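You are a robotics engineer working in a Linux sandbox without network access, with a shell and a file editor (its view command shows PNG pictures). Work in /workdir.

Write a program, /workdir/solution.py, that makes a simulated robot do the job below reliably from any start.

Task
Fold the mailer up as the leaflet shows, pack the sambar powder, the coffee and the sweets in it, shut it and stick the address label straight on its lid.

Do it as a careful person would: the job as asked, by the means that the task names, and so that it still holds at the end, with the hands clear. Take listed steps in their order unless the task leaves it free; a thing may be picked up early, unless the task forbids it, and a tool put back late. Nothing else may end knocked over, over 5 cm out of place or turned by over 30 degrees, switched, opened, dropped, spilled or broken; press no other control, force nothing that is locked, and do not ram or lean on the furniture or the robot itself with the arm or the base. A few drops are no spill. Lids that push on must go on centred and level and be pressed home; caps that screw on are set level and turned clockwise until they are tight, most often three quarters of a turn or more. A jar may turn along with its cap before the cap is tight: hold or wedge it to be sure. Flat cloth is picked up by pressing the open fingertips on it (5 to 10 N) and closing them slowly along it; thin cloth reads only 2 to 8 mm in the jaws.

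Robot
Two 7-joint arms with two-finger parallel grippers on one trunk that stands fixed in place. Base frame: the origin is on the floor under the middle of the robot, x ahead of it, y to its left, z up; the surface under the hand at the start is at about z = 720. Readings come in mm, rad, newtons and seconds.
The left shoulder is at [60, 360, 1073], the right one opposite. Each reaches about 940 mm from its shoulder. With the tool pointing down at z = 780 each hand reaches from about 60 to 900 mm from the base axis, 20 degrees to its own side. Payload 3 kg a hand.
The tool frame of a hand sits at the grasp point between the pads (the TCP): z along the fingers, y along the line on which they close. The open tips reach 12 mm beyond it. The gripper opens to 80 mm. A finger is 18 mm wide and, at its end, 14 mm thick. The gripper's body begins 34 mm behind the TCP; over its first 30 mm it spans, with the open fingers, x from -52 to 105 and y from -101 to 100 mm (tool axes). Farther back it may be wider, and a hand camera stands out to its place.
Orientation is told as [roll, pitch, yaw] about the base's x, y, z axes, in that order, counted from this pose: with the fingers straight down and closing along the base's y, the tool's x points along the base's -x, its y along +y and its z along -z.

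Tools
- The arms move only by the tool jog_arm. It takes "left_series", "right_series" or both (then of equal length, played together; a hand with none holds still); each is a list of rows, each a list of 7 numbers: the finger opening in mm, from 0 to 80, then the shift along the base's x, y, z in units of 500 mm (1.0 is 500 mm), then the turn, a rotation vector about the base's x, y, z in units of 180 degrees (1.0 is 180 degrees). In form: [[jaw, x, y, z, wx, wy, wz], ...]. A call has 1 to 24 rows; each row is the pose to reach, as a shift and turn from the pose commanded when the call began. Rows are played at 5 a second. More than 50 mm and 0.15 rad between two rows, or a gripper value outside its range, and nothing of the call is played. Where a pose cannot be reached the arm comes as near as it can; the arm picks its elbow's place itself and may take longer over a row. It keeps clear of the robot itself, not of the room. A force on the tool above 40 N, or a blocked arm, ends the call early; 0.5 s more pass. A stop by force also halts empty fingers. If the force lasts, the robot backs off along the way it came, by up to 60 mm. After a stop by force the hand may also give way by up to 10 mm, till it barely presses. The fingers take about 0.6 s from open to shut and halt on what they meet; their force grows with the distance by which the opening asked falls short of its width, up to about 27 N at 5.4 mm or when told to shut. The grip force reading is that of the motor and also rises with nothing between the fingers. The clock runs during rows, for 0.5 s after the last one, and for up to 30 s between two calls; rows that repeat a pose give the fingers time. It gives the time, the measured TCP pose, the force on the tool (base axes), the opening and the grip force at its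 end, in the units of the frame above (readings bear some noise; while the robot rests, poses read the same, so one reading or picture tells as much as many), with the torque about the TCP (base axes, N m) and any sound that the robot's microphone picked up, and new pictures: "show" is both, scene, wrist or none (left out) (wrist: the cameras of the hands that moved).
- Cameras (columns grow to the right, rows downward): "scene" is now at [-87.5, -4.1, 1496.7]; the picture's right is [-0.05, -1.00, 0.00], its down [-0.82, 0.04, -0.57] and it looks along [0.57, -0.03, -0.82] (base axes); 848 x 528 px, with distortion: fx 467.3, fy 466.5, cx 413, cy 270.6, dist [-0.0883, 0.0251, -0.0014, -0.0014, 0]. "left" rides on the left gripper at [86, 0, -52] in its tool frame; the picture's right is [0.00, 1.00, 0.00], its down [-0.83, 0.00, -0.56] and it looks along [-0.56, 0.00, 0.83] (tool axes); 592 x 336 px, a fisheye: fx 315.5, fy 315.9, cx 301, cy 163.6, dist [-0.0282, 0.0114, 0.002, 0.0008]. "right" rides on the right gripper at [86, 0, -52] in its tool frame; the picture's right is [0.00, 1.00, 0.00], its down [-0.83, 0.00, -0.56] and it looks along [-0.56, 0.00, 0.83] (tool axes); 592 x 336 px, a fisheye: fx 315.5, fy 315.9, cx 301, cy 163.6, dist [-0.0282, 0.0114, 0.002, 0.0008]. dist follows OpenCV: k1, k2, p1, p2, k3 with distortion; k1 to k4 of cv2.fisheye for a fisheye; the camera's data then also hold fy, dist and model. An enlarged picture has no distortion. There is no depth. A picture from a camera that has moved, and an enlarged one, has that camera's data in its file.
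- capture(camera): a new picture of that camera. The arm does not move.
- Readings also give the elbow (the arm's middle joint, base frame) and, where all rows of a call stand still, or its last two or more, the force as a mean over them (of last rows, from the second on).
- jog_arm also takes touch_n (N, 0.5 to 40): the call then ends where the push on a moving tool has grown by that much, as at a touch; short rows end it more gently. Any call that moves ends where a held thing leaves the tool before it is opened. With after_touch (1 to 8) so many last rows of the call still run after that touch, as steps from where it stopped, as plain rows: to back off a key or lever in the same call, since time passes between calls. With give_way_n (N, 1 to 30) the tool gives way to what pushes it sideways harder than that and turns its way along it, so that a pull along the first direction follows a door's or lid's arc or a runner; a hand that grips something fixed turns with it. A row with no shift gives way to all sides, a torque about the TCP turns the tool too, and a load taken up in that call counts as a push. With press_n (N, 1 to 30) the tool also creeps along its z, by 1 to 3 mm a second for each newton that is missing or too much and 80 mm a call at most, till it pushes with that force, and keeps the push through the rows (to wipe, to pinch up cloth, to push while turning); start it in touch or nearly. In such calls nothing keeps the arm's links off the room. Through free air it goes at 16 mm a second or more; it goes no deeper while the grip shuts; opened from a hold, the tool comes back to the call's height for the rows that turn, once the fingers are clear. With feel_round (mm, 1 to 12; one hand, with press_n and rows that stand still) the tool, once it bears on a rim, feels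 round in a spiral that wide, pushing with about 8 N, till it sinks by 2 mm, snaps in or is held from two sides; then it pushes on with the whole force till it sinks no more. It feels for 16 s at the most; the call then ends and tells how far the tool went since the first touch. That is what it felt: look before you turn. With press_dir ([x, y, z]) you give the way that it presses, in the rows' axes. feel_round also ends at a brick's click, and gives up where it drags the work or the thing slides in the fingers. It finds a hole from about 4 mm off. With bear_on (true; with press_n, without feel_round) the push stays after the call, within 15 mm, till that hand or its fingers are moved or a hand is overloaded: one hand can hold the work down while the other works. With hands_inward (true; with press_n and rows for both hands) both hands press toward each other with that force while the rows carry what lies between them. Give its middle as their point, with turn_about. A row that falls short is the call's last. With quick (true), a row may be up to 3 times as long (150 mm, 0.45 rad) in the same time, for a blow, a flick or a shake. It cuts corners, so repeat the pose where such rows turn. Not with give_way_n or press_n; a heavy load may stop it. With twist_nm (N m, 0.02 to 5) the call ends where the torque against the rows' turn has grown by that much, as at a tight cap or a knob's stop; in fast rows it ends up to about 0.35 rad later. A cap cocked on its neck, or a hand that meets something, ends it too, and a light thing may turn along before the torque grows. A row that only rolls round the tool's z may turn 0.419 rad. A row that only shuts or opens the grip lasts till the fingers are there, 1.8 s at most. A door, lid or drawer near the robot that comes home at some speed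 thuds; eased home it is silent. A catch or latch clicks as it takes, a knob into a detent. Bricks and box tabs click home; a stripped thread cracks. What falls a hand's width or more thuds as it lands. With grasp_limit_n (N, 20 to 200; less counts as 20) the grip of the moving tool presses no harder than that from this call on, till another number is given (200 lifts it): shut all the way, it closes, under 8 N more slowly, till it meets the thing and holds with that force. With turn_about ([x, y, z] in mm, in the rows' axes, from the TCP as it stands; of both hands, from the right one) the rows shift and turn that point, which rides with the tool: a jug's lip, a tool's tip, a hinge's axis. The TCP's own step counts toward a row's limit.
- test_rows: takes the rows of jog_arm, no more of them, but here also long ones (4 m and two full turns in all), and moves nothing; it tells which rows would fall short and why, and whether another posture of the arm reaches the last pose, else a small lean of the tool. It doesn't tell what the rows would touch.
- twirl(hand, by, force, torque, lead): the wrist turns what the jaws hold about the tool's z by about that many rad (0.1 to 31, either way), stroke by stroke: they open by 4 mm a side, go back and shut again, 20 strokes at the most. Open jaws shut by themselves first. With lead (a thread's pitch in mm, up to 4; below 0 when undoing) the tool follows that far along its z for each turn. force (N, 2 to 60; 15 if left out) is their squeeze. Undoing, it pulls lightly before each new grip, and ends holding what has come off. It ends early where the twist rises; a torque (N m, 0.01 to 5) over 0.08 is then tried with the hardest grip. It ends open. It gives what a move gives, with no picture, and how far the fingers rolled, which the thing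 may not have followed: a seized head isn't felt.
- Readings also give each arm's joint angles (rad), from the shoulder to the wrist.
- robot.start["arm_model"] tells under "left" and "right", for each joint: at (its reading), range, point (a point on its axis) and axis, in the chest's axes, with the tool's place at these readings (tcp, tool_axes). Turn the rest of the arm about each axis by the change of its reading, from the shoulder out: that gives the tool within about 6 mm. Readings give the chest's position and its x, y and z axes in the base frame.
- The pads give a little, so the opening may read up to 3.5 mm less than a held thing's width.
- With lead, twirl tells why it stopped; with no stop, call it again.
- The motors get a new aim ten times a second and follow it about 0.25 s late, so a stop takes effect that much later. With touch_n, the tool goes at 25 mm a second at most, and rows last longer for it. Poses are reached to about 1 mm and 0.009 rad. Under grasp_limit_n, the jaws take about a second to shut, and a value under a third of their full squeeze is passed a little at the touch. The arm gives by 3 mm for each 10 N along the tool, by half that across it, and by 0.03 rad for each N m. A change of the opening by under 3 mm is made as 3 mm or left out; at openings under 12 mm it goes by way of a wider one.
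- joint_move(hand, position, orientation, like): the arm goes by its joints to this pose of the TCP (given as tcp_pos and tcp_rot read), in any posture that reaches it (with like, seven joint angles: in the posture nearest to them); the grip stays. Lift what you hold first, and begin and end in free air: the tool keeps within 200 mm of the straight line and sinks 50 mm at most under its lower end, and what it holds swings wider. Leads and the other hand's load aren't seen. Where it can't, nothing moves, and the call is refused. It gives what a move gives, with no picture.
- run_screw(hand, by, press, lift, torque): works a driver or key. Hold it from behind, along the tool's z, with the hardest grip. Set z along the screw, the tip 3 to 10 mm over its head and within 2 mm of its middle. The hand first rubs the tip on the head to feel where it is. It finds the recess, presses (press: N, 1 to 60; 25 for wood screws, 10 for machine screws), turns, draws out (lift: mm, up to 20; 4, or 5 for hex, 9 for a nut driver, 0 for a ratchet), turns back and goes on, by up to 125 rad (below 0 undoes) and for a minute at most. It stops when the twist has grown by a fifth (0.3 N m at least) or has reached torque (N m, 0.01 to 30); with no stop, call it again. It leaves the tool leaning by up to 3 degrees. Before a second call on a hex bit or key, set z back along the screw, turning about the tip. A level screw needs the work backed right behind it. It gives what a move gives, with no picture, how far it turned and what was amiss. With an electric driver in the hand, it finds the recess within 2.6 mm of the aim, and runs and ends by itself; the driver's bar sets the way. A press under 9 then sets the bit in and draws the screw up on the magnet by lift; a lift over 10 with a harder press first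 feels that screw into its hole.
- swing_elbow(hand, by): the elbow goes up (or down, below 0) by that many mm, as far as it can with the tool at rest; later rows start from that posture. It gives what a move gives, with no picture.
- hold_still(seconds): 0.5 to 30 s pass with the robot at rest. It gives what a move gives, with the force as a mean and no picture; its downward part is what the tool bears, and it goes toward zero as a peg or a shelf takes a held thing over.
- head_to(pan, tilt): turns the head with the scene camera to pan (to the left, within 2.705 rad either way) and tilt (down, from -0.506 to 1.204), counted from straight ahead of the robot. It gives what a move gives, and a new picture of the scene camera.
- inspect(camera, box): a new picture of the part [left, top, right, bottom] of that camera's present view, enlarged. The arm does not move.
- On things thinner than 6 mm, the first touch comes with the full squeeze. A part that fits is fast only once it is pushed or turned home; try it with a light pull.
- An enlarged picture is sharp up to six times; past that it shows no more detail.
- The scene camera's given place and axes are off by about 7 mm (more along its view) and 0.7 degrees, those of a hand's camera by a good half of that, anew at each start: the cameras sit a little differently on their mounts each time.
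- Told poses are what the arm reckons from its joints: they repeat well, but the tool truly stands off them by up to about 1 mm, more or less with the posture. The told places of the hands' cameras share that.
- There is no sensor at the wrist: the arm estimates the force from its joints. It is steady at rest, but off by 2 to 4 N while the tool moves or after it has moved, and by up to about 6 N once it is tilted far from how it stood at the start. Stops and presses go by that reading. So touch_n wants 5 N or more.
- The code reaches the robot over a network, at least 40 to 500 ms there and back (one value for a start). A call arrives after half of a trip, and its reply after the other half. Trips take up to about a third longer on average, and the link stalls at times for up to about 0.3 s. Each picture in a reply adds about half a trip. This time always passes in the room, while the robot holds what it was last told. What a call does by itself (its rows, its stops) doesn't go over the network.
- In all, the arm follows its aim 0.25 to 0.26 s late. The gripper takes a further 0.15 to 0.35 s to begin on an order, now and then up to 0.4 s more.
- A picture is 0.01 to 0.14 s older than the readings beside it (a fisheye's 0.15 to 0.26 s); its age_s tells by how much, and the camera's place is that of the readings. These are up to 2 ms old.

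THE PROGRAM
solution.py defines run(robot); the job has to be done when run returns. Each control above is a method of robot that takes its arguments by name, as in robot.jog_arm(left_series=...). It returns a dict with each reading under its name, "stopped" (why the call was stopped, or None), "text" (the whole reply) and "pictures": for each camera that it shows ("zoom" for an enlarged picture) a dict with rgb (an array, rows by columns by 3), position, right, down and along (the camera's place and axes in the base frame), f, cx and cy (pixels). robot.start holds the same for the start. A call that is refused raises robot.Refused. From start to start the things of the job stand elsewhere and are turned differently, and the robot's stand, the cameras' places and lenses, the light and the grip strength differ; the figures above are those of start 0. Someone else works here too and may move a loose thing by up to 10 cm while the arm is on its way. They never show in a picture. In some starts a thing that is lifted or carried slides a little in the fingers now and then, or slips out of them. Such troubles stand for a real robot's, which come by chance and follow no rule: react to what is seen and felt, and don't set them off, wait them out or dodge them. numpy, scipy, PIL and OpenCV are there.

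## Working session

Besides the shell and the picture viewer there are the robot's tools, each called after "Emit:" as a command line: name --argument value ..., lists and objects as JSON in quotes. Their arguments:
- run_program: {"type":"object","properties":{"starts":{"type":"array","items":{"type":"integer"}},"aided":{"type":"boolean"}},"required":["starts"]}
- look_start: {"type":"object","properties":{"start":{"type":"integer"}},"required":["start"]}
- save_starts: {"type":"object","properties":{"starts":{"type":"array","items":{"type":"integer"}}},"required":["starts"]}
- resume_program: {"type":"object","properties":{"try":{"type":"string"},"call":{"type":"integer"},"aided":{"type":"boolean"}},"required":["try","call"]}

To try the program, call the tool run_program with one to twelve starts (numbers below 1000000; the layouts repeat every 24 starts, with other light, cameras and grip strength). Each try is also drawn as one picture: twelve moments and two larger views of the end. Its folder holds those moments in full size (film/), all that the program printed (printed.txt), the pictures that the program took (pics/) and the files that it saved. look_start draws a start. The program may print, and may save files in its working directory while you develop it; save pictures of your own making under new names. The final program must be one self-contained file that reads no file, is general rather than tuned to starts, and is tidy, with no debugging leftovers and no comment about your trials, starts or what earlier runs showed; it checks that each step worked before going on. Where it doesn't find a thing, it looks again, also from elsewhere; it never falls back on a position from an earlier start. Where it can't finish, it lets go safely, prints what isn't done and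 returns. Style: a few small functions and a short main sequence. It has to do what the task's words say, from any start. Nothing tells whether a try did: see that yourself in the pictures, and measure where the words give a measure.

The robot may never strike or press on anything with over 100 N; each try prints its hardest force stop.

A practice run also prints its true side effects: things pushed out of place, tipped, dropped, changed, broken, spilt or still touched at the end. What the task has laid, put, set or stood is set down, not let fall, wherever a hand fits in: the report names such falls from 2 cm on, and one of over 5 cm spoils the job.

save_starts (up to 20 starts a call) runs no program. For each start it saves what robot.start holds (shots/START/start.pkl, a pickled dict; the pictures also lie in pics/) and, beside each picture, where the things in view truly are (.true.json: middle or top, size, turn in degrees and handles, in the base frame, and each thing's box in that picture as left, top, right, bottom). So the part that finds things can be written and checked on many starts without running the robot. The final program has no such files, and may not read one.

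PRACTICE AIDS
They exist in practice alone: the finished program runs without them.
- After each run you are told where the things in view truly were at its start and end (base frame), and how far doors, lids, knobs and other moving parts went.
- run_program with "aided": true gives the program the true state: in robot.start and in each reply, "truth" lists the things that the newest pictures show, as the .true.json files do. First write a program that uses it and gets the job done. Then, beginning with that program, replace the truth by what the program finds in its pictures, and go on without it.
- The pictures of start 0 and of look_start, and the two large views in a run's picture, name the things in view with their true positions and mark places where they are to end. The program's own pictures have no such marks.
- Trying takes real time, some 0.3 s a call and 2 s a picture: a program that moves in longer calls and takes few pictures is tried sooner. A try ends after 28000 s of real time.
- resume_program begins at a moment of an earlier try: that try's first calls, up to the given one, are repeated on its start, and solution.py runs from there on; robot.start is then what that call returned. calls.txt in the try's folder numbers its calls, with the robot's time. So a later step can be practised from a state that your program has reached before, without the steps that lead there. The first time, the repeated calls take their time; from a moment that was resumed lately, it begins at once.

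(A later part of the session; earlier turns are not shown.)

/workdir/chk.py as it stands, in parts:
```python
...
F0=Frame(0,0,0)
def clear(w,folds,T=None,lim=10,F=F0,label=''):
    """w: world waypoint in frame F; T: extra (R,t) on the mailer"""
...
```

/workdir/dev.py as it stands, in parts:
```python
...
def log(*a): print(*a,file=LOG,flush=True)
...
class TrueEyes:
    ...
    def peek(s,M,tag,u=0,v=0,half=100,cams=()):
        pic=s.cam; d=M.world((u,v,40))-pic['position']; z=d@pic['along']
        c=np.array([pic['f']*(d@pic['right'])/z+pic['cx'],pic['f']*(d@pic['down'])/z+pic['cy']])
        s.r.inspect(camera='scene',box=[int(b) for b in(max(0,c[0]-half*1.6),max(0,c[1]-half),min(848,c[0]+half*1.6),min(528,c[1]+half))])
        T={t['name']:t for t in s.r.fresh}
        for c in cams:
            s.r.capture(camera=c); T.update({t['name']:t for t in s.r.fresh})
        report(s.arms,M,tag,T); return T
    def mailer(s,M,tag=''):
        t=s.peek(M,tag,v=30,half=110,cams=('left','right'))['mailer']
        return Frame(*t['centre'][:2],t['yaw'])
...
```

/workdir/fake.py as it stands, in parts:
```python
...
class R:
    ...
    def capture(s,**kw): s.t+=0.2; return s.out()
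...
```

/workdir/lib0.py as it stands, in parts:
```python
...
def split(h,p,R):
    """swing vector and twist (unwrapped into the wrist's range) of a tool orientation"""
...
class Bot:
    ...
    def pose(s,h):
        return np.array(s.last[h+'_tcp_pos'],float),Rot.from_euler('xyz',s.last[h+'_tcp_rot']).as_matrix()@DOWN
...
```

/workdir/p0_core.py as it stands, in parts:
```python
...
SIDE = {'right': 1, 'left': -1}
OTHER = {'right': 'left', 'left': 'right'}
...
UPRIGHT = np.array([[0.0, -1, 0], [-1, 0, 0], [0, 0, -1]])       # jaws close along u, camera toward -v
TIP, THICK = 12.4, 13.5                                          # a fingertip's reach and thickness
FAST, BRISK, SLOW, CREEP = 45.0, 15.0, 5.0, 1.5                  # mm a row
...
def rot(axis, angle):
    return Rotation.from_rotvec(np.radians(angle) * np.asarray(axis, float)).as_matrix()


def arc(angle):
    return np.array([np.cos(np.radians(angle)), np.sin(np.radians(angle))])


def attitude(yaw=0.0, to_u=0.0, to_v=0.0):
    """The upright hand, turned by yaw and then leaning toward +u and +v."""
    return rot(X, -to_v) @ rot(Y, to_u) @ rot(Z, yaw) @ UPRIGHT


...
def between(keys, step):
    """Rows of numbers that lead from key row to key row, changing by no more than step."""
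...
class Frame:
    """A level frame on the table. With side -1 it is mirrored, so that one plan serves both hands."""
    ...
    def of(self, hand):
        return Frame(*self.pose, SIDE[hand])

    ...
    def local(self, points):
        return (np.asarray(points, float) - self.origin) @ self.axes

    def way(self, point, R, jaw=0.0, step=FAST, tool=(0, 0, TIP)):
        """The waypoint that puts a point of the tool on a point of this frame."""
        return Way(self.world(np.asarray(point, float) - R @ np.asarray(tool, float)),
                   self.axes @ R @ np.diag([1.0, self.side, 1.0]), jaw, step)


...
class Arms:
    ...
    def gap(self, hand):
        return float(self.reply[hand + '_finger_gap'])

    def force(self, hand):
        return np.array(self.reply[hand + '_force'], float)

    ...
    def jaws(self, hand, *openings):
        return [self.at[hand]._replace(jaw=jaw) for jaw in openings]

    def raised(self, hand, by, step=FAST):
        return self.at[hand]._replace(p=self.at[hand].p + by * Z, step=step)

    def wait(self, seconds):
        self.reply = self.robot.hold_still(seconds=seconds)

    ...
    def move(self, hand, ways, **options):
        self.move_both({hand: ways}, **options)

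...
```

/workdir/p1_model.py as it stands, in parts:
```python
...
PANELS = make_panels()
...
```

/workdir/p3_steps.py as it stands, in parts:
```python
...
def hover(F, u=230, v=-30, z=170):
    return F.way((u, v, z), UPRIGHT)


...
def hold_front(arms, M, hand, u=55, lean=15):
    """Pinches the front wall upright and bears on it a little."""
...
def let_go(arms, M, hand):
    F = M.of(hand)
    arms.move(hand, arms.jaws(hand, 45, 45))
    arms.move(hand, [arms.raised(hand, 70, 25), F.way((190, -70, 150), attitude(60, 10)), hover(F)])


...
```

View /workdir/v/a.png

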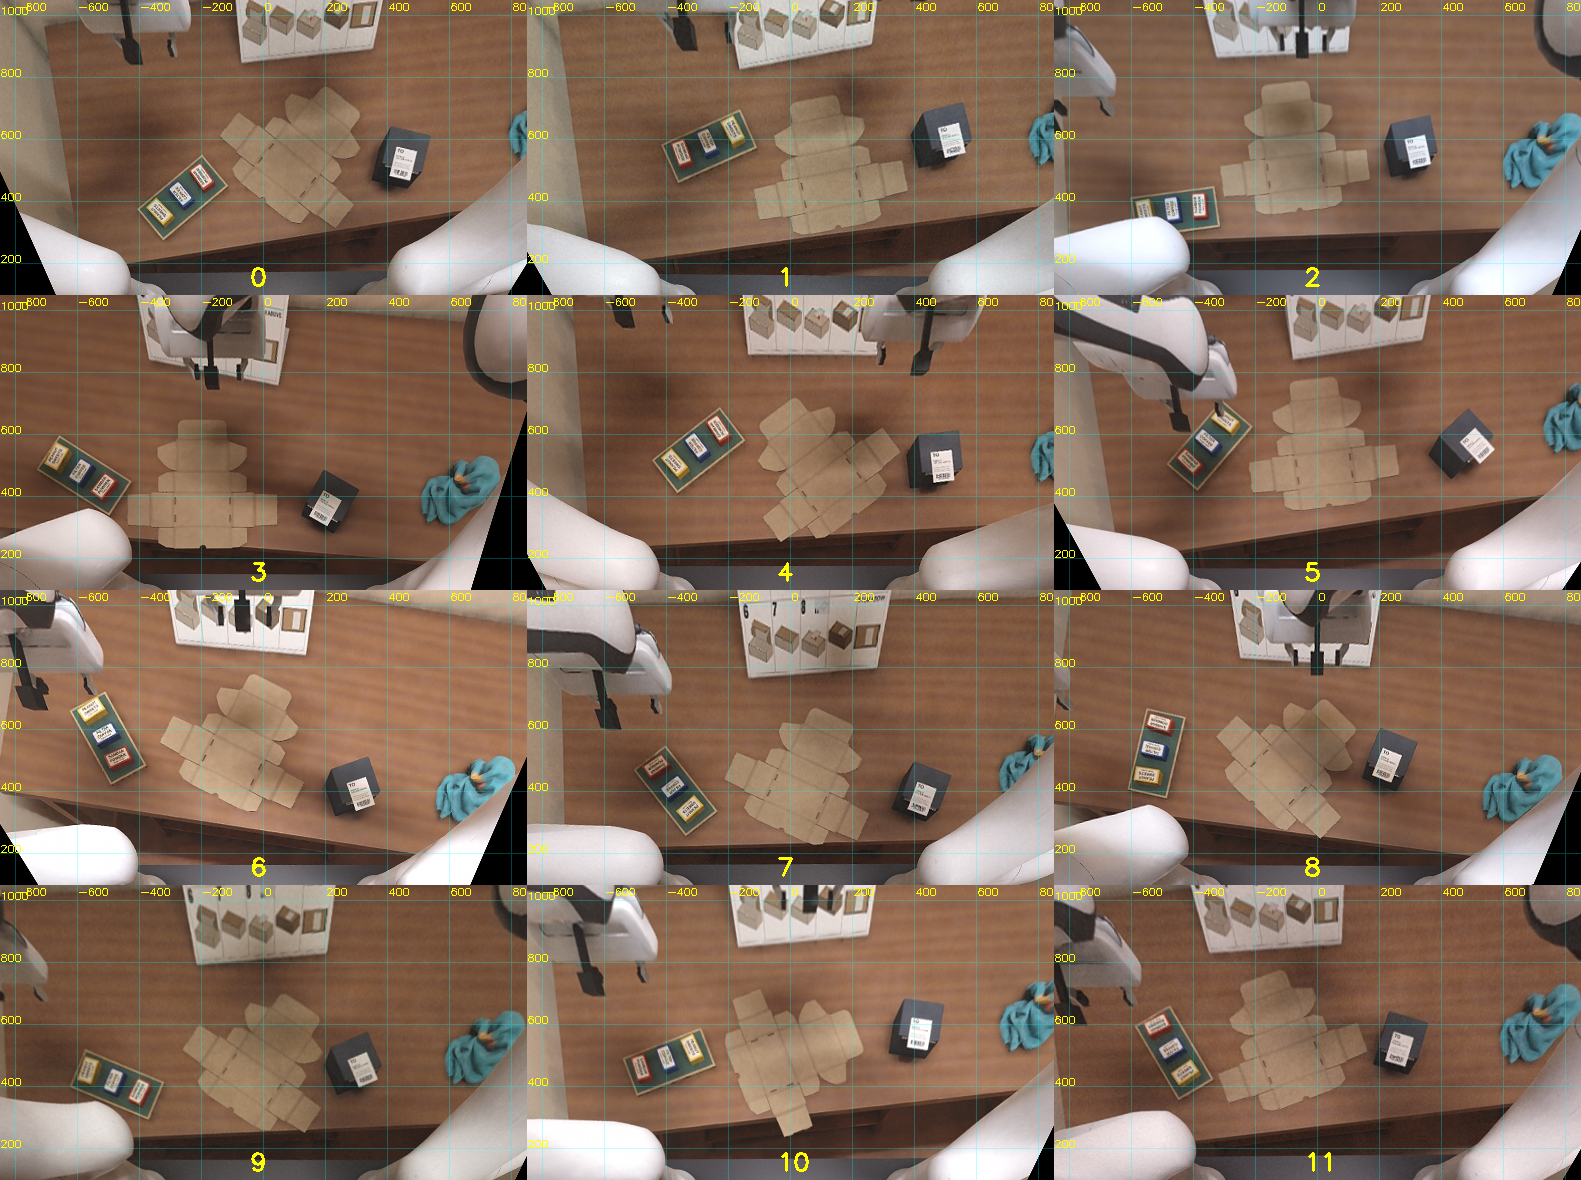

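```bash
cd /workdir
cat > p4_pack.py <<'E'


# ---------------------------------------------------------------- packing and shutting

def pick(arms, C):
    """Takes a carton by the upper part of its long sides."""
    arms.move('left', [C.way((0, 0, 90), UPRIGHT, 72), C.way((0, 0, 40), UPRIGHT, 72, 25), C.way((0, 0, 18), UPRIGHT, 72, 8)])
    arms.move('left', arms.jaws('left', 52, 0), grasp_limit_n=20)
    arms.move('left', [arms.raised('left', 30, 8)])


def put(arms, eyes, M, u):
    """Sets the carton in the box. The hand is wider than the box, so it leans away from the near wall."""
    R, z = attitude(0, -17 * np.sign(u)), 18 if u else 27
    arms.move('left', [arms.raised('left', 55, 20), M.way((u, -25, 110), R, 0, 25), M.way((u, 3, 95), R, 0, BRISK),
                       M.way((0.9 * u, 3, z + 14), R, 0, BRISK), M.way((u, 3, z), R, 0, 3)])
    eyes.peek(M, 'down', half=70, cams=['left'])
    arms.move('left', arms.jaws('left', 48, 48))
    arms.move('left', [M.way((0.95 * u, 3, z + 22), R, 48, 4), M.way((0.9 * u, -15, 120), R, 48, 25), M.way((-200, -40, 130), UPRIGHT, 72)])


def fold_wing(arms, eyes, M, hand):
    F = M.of(hand)

    def at(angle, reach, z, turn, out, behind, jaw, step=BRISK):
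        c, s = arc(angle)
        return F.way((81.3 + reach * c + 1.5 * s, 54 - reach * s + 1.5 * c, z), rot(Z, -turn) @ attitude(90, out, behind),
                     jaw, step, (-9, -jaw / 2, TIP))

    keys = [(-16, 50, 122, 0, 30, 0, 60), (0, 48, 122, 0, 30, 0, 60), (50, 48, 122, 45, 30, 8, 55), (90, 48, 122, 78, 28, 12, 50),
            (120, 48, 124, 88, 26, 12, 46), (163, 50, 126, 88, 24, 12, 44)]
    arms.move(hand, [at(-10, 130, 200, 0, 25, 0, 60, FAST), at(-14, 75, 145, 0, 30, 0, 60, 25)] + [at(*key) for key in between(keys[:3], 10)])
    eyes.peek(M, 'wing 50', half=80, cams=[OTHER[hand]])
    arms.move(hand, [at(*key) for key in between(keys[2:], 10)])
    eyes.peek(M, 'wing', half=80, cams=[hand])
    arms.wait(8)
    arms.move(hand, [at(a, 49, 124, 88, 24, 12, 44) for a in (145, 125, 105, 85, 75)] + [at(75, 70, 185, 90, 10, 12, 44, 25), hover(F, z=200)])


def on_lid(shut, along, deep):
    """A point so far along the lid and so far inside it, with the lid swung forward from upright by shut."""
    c, s = arc(shut)
    return np.array([0, 55 - along * s - deep * c, 69.8 + along * c - deep * s])


def on_tuck(shut, fold, reach, outside=0.0):
    c, s = arc(fold)
    return on_lid(shut, 104.5 + reach * c + outside * s, reach * s - outside * c)


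def crease_tuck(arms, eyes, M):
    def at(fold, reach, jaw, step=BRISK):
        return M.way(on_tuck(2, fold, reach) + 15 * X - min(2, fold / 10) * Z, rot(X, fold) @ attitude(90, 15), jaw, step)

    arms.move('right', [M.way((200, 0, 270), attitude(60), 50), at(0, 95, 50, FAST), at(0, 34, 50)] + [at(0, 34, jaw) for jaw in (25, 0, 0)])
    eyes.peek(M, 'pinched', half=80, cams=['left'])
    arms.move('right', [at(fold, 34, 0) for fold in range(0, 76, 5)])
    eyes.peek(M, 'tuck', half=80, cams=['left'])
    arms.wait(5)
    arms.move('right', [at(fold, 34, 0) for fold in range(70, 39, -6)] + [at(40, 34, 40)] * 2 + [at(40, 90, 40)])


def shut_lid(arms, eyes, M):
    def cage(shut, fold, jaw=None, step=BRISK):
        rear, front = on_lid(shut, 46, -1.5), on_tuck(shut, 111, 42, 1.5)
        lean = np.degrees(np.arctan2(front[2] - rear[2], rear[1] - front[1]))
        jaw = jaw or np.linalg.norm(front - rear)
        return M.way(on_tuck(shut, fold, 42, 1.5), attitude(90, 0, lean), jaw, step, (0, jaw / 2, TIP))

    def push(shut, along, lean, above=0.0, step=SLOW):
        return M.way(on_lid(shut, along, -1.5 - above), attitude(90, 0, lean), 80, step, (0, -40, TIP))

    first = cage(2, 25, 80)
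    arms.move('right', [first._replace(p=first.p + 50 * Z), first] + [cage(*key, 80) for key in between([(2, 25), (4, 70), (8, 111)], 6)])
    eyes.peek(M, 'pressed', half=80, cams=['left'])
    arms.move('right', [cage(8, 111, jaw) for jaw in (74, 68, 63, None, None)])
    for a, b in ((8, 24), (24, 44), (44, 52), (52, 64)):
        arms.move('right', [cage(shut, 111) for shut in range(a, b + 1, 2)])
        eyes.peek(M, f'cage {b}', half=80, cams=['left', 'right'])
    arms.move('right', [push(64, 46, 0), push(64, 46, 0)] + [push(shut, 46, 8) for shut in range(66, 91, 3)])
    eyes.peek(M, 'down', half=80, cams=['left'])
    arms.wait(8)
    arms.move('right', [push(90, 46, 8, 15, 2), push(90, 46, 8, 100, 25), hover(M)])
E
cat > m2.py <<'E'
def main(arms,eyes,M):
    arms.reply=arms.robot.swing_elbow(hand='left',by=130); log(arms.reply['left_elbow'],arms.reply['left_joint angles'])
    arms.robot.capture(camera='scene'); T=arms.robot.truth
    for name,u in (('sambar powder',46),('coffee',-46),('sweets',0)):
        t=T[name]; yaw=(t['yaw']-90-M.pose[2]+90)%180-90+M.pose[2]
        pick(arms,Frame(*t['centre'][:2],yaw)); log(name,arms.gap('left'),arms.force('left'))
        put(arms,eyes,M,u); M=eyes.mailer(M,'put')
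        t=T[name]; log(M.local(t['centre']).round(),t['yaw'],t['tilt'])
    arms.move('left',[hover(M.of('left'))],grasp_limit_n=200)
    for hand in SIDE:
        hold_front(arms,M,OTHER[hand]); fold_wing(arms,eyes,M,hand); let_go(arms,M,OTHER[hand]); M=eyes.mailer(M,'WING')
E
cat > t3.py <<'E'
from chk import *
exec(open('p3_steps.py').read()); exec(open('p4_pack.py').read())
BOXF={k:90 for k in PANELS if k.split()[-1] in('front','back','ear','outer','top','inner')}
F=F0
def at(angle, reach, z, turn, out, behind, jaw, step=BRISK):
        c, s = arc(angle)
        return F.way((81.3 + reach * c + 1.5 * s, 54 - reach * s + 1.5 * c, z), rot(Z, -turn) @ attitude(90, out, behind), jaw, step, (-9, -jaw / 2, TIP))
for k in [(-16, 50, 122, 0, 30, 0, 60), (0, 48, 122, 0, 30, 0, 60), (50, 48, 122, 45, 30, 8, 55), (90, 48, 122, 78, 28, 12, 50),(120, 48, 124, 88, 26, 12, 46), (163, 50, 126, 88, 24, 12, 44)]:
    clear(at(*k),{**BOXF,'right wing':min(158,max(0,k[0]))},label=str(k),lim=15)
clear(F.way((55,-54.5,39),attitude(90,15),45),{**BOXF,'right wing':90},label='holder',lim=15)
for u in (46,0): clear(F.way((u,3,18 if u else 27),attitude(0,-17*np.sign(u)),48),BOXF,label='put',lim=15)
E
python3 t3.py | tail -20
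```

```text
(-16, 50, 122, 0, 30, 0, 60) zmin 118 umax(z<80) 0 | fout-Rwing 14
(0, 48, 122, 0, 30, 0, 60) zmin 118 umax(z<80) 0 | fout-Rwing -0
(50, 48, 122, 45, 30, 8, 55) zmin 119 umax(z<80) 0 | fout-Rwing 0
(90, 48, 122, 78, 28, 12, 50) zmin 124 umax(z<80) 0 | fout-Rwing 0
(120, 48, 124, 88, 26, 12, 46) zmin 130 umax(z<80) 0 | fout-Rwing 0
(163, 50, 126, 88, 24, 12, 44) zmin 136 umax(z<80) 0 | fout-Rwing -3, block-tuck -1, fout-lid 14, palm-Rwing 15
holder zmin 71 umax(z<80) 175 | palm-Rwing -21, wrist-Rwing 1, palm-lid 6, palm-Rtop 6, palm-Rinner 6, palm-front 8, palm-Router 8, palm-back 10, palm-Rback ear 10, palm-Rfront ear 10, fout-Rinner 11, fout-Rtop 11
put zmin 33 umax(z<80) 45 | wrist-tuck -5, wrist-lid -5, block-back -2, block-lid -2, fout-Rinner 2, fout-Rtop 2, fin-base 5, palm-Rinner 6, palm-Rtop 6, fout-Rback ear 7, fout-Rfront ear 7, palm-Linner 8, palm-Ltop 8, palm-Router 8, fout-Router 9, palm-Rback ear 12, cam-front 13, palm-Lback ear 13, palm-Lfront ear 13, palm-Rfront ear 15
put zmin 73 umax(z<80) 101 | wrist-tuck -5, block-lid -2, palm-Linner 1, palm-Louter 1, palm-Ltop 1, palm-Rinner 1, palm-Router 1, palm-Rtop 1, wrist-lid 6, palm-Lback ear 7, palm-Rback ear 7, palm-Lfront ear 9, palm-Rfront ear 9, block-back 13
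```

```bash
cd /workdir && ls
```

```text
chk.py
dev.py
fake.py
jq.py
lg
lib0.py
log.txt
m1.py
m2.py
mk.py
mv.py
old
p0_core.py
p1_model.py
p3_steps.py
p4_pack.py
pics
runs
shots
solution.py
start0
t1.py
t2.py
t3.py
tools.py
top.py
tr.py
v
```

```bash
cd /workdir && cat p0_core.py p1_model.py
```

```text
"""Fold a mailer, pack three cartons in it, shut it and stick the address label on its lid.

Lengths are in mm and angles in degrees. The mailer's frame has its origin on the table under the
middle of the base, u to the right, v toward the lid and z up.
"""
from collections import namedtuple

import cv2
import numpy as np
from scipy import ndimage, optimize
from scipy.spatial.transform import Rotation

TABLE = 720.0
X, Y, Z = np.eye(3)
SIDE = {'right': 1, 'left': -1}
OTHER = {'right': 'left', 'left': 'right'}


class Trouble(Exception):
    """A step did not come out as it should."""


# ---------------------------------------------------------------- poses and motion

DOWN = np.diag([-1.0, 1.0, -1.0])                                # tool axes at zero roll, pitch and yaw
UPRIGHT = np.array([[0.0, -1, 0], [-1, 0, 0], [0, 0, -1]])       # jaws close along u, camera toward -v
TIP, THICK = 12.4, 13.5                                          # a fingertip's reach and thickness
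FAST, BRISK, SLOW, CREEP = 45.0, 15.0, 5.0, 1.5                  # mm a row
ROOMY = [-1.3, 0.6, 1.5, 2.5, -0.7, 0.8, 0.6]                    # joint angles in rad, the elbow out

Way = namedtuple('Way', 'p R jaw step')


def rot(axis, angle):
    return Rotation.from_rotvec(np.radians(angle) * np.asarray(axis, float)).as_matrix()


def arc(angle):
    return np.array([np.cos(np.radians(angle)), np.sin(np.radians(angle))])


def attitude(yaw=0.0, to_u=0.0, to_v=0.0):
    """The upright hand, turned by yaw and then leaning toward +u and +v."""
    return rot(X, -to_v) @ rot(Y, to_u) @ rot(Z, yaw) @ UPRIGHT


def foremost(R, way, jaw=0.0):
    """The point of the fingertips, in tool axes, that lies farthest along a direction."""
    corners = np.array([[x, y * (jaw / 2 + THICK), TIP] for x in (-9, 9) for y in (-1, 1)])
    reach = corners @ R.T @ np.asarray(way, float)
    return corners[reach > reach.max() - 0.01].mean(0)


def between(keys, step):
    """Rows of numbers that lead from key row to key row, changing by no more than step."""
    keys = np.array(keys, float)
    rows = [keys[0]]
    for a, b in zip(keys, keys[1:]):
        rows += list(np.linspace(a, b, int(np.ceil(np.abs(b - a).max() / step)) + 1)[1:])
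    return rows


class Frame:
    """A level frame on the table. With side -1 it is mirrored, so that one plan serves both hands."""

    def __init__(self, x, y, yaw, side=1):
        self.pose, self.side = np.array([x, y, yaw], float), side
        self.origin = np.array([x, y, TABLE])
        self.axes = rot(Z, yaw) @ np.diag([side, 1.0, 1.0])

    def of(self, hand):
        return Frame(*self.pose, SIDE[hand])

    def world(self, points):
        return self.origin + np.asarray(points, float) @ self.axes.T

    def local(self, points):
        return (np.asarray(points, float) - self.origin) @ self.axes

    def way(self, point, R, jaw=0.0, step=FAST, tool=(0, 0, TIP)):
        """The waypoint that puts a point of the tool on a point of this frame."""
        return Way(self.world(np.asarray(point, float) - R @ np.asarray(tool, float)),
                   self.axes @ R @ np.diag([1.0, self.side, 1.0]), jaw, step)


def swing_twist(hand, way):
    """An orientation as a lean and a twist, the twist counted within the wrist's range."""
    along = way.R[:, 2]
    lean = Rotation.align_vectors([along], [-Z])[0]
    flat = lean.inv().as_matrix() @ way.R @ DOWN
    wrist = way.p - 207 * along
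    middle = np.arctan2(wrist[1] + 360 * SIDE[hand], wrist[0] - 60) + SIDE[hand] * np.pi / 4
    twist = (np.arctan2(flat[1, 0], flat[0, 0]) - middle + np.pi) % (2 * np.pi) - np.pi + middle
    return np.r_[lean.as_rotvec(), twist]


def rows_between(hand, a, b):
    """Poses from waypoint a to b, close enough together for jog_arm."""
    first, last = swing_twist(hand, a), swing_twist(hand, b)
    count = max(1, int(np.ceil(np.linalg.norm(b.p - a.p) / b.step - 1e-6)))
    while True:
        parts = np.linspace(0, 1, count + 1)
        angles = first + np.outer(parts, last - first)
        turns = Rotation.from_rotvec(angles[:, :3]) * Rotation.from_rotvec(np.outer(angles[:, 3], Z))
        if (turns[1:] * turns[:-1].inv()).magnitude().max() < 0.147:
            return [Way(a.p + f * (b.p - a.p), R @ DOWN, a.jaw + f * (b.jaw - a.jaw), b.step)
                    for f, R in zip(parts[1:], turns.as_matrix()[1:])]
        count += 1


class Arms:
    """Plays waypoints and keeps what each hand was last told and what the robot last replied."""

    def __init__(self, robot):
        self.robot, self.reply, self.heard = robot, robot.start, ''
        self.at = {hand: self.measured(hand, self.gap(hand)) for hand in SIDE}

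    def gap(self, hand):
        return float(self.reply[hand + '_finger_gap'])

    def force(self, hand):
        return np.array(self.reply[hand + '_force'], float)

    def measured(self, hand, jaw):
        R = Rotation.from_euler('xyz', self.reply[hand + '_tcp_rot']).as_matrix() @ DOWN
        return Way(np.array(self.reply[hand + '_tcp_pos'], float), R, jaw, FAST)

    def jaws(self, hand, *openings):
        return [self.at[hand]._replace(jaw=jaw) for jaw in openings]

    def raised(self, hand, by, step=FAST):
        return self.at[hand]._replace(p=self.at[hand].p + by * Z, step=step)

    def wait(self, seconds):
        self.reply = self.robot.hold_still(seconds=seconds)

    def unwind(self, hand, way):
        """Goes to a waypoint in free air, with shoulder and wrist in the posture that leaves them most room."""
        self.reply = self.robot.joint_move(hand=hand, position=way.p.tolist(), like=ROOMY,
                                           orientation=Rotation.from_matrix(way.R @ DOWN).as_euler('xyz').tolist())
        self.at[hand] = way._replace(jaw=self.at[hand].jaw)

    def move(self, hand, ways, **options):
        self.move_both({hand: ways}, **options)

    def move_both(self, plans, **options):
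        rows = {hand: [row for a, b in zip([self.at[hand]] + ways, ways) for row in rows_between(hand, a, b)]
                for hand, ways in plans.items()}
        count, done = max(map(len, rows.values())), 0
        rows = {hand: r + r[-1:] * (count - len(r)) for hand, r in rows.items()}
        while done < count:
            done += self.play({hand: r[done:done + 24] for hand, r in rows.items()}, options)

    def play(self, rows, options):
        """One call of jog_arm; gives the number of rows that are dealt with."""
        series = {hand + '_series': [
            [float(np.clip(w.jaw, 0, 80)), *map(float, (w.p - self.at[hand].p) / 500),
             *map(float, Rotation.from_matrix(w.R @ self.at[hand].R.T).as_rotvec() / np.pi)] for w in ways]
            for hand, ways in rows.items()}
        self.reply = self.robot.jog_arm(**series, **options)
        stopped, text = self.reply['stopped'], self.reply['text']
        self.heard += text
        if not stopped and 'out of reach' not in text:
            self.at.update({hand: ways[-1] for hand, ways in rows.items()})
            return 24
        self.at.update({hand: self.measured(hand, self.gap(hand)) for hand in rows})
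        if stopped and 'left the tool' in stopped:
            return int(stopped.split('row')[1].split()[0])
        raise Trouble(stopped or 'a pose is out of reach')


# ---------------------------------------------------------------- the mailer's shape

def both_halves(outline):
    return outline + [(-u, v) for u, v in reversed(outline)]


def make_panels():
    """For each panel of the flat blank: its parent, a point of its crease, the crease's axis, its outline."""
    notch = [tuple(np.array([0, -121.5]) + 10 * arc(a)) for a in (0, 36, 72)]
    corner = [tuple(np.array([53, 266]) + 25 * arc(a)) for a in (0, 22, 45, 68, 90)]
    ear = [(90, 57), (136, 57), (139, 60), (139, 106), (115, 119.5), (90, 119.5)]
    wing = [(81.3, 125), (100, 130), (120, 143), (143, 168), (143, 200), (81.3, 222)]
    panels = {
        'base': (None, (0, 0), X, both_halves([(93, -54), (93, 54)])),
        'front': ('base', (0, -54), -X, both_halves([(90, -54), (90, -121.5)] + notch)),
        'back': ('base', (0, 54), X, both_halves([(90, 54), (90, 122.3)])),
        'lid': ('back', (0, 122.3), X, both_halves([(81.3, 122.3), (81.3, 226.8)])),
        'tuck': ('lid', (0, 226.8), X, both_halves([(78, 226.8)] + corner))}
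    for hand, s in SIDE.items():
        for name, parent, outline in (
                ('front ear', 'front', [(u, -v) for u, v in ear]), ('back ear', 'back', ear), ('wing', 'lid', wing),
                ('outer', 'base', [(93, -56), (162, -56), (162, 56), (93, 56)]),
                ('top', hand + ' outer', [(162, -52), (169, -52), (169, 52), (162, 52)]),
                ('inner', hand + ' top', [(169, -52), (237, -49), (237, 49), (169, 52)])):
            panels[f'{hand} {name}'] = (parent, (s * outline[0][0], 0), -s * Y, [(s * u, v) for u, v in outline])
    return panels


PANELS = make_panels()


def panel_poses(folds):
    """For each panel, the rotation and shift that take it from the flat blank to its folded place."""
    poses = {None: (np.eye(3), np.zeros(3))}
    for name, (parent, point, axis, _) in PANELS.items():
        R, t = poses[parent]
        turn, pivot = rot(axis, folds.get(name, 0.0)), np.r_[point, 1.5]
        poses[name] = (R @ turn, t + R @ (pivot - turn @ pivot))
    return poses
```

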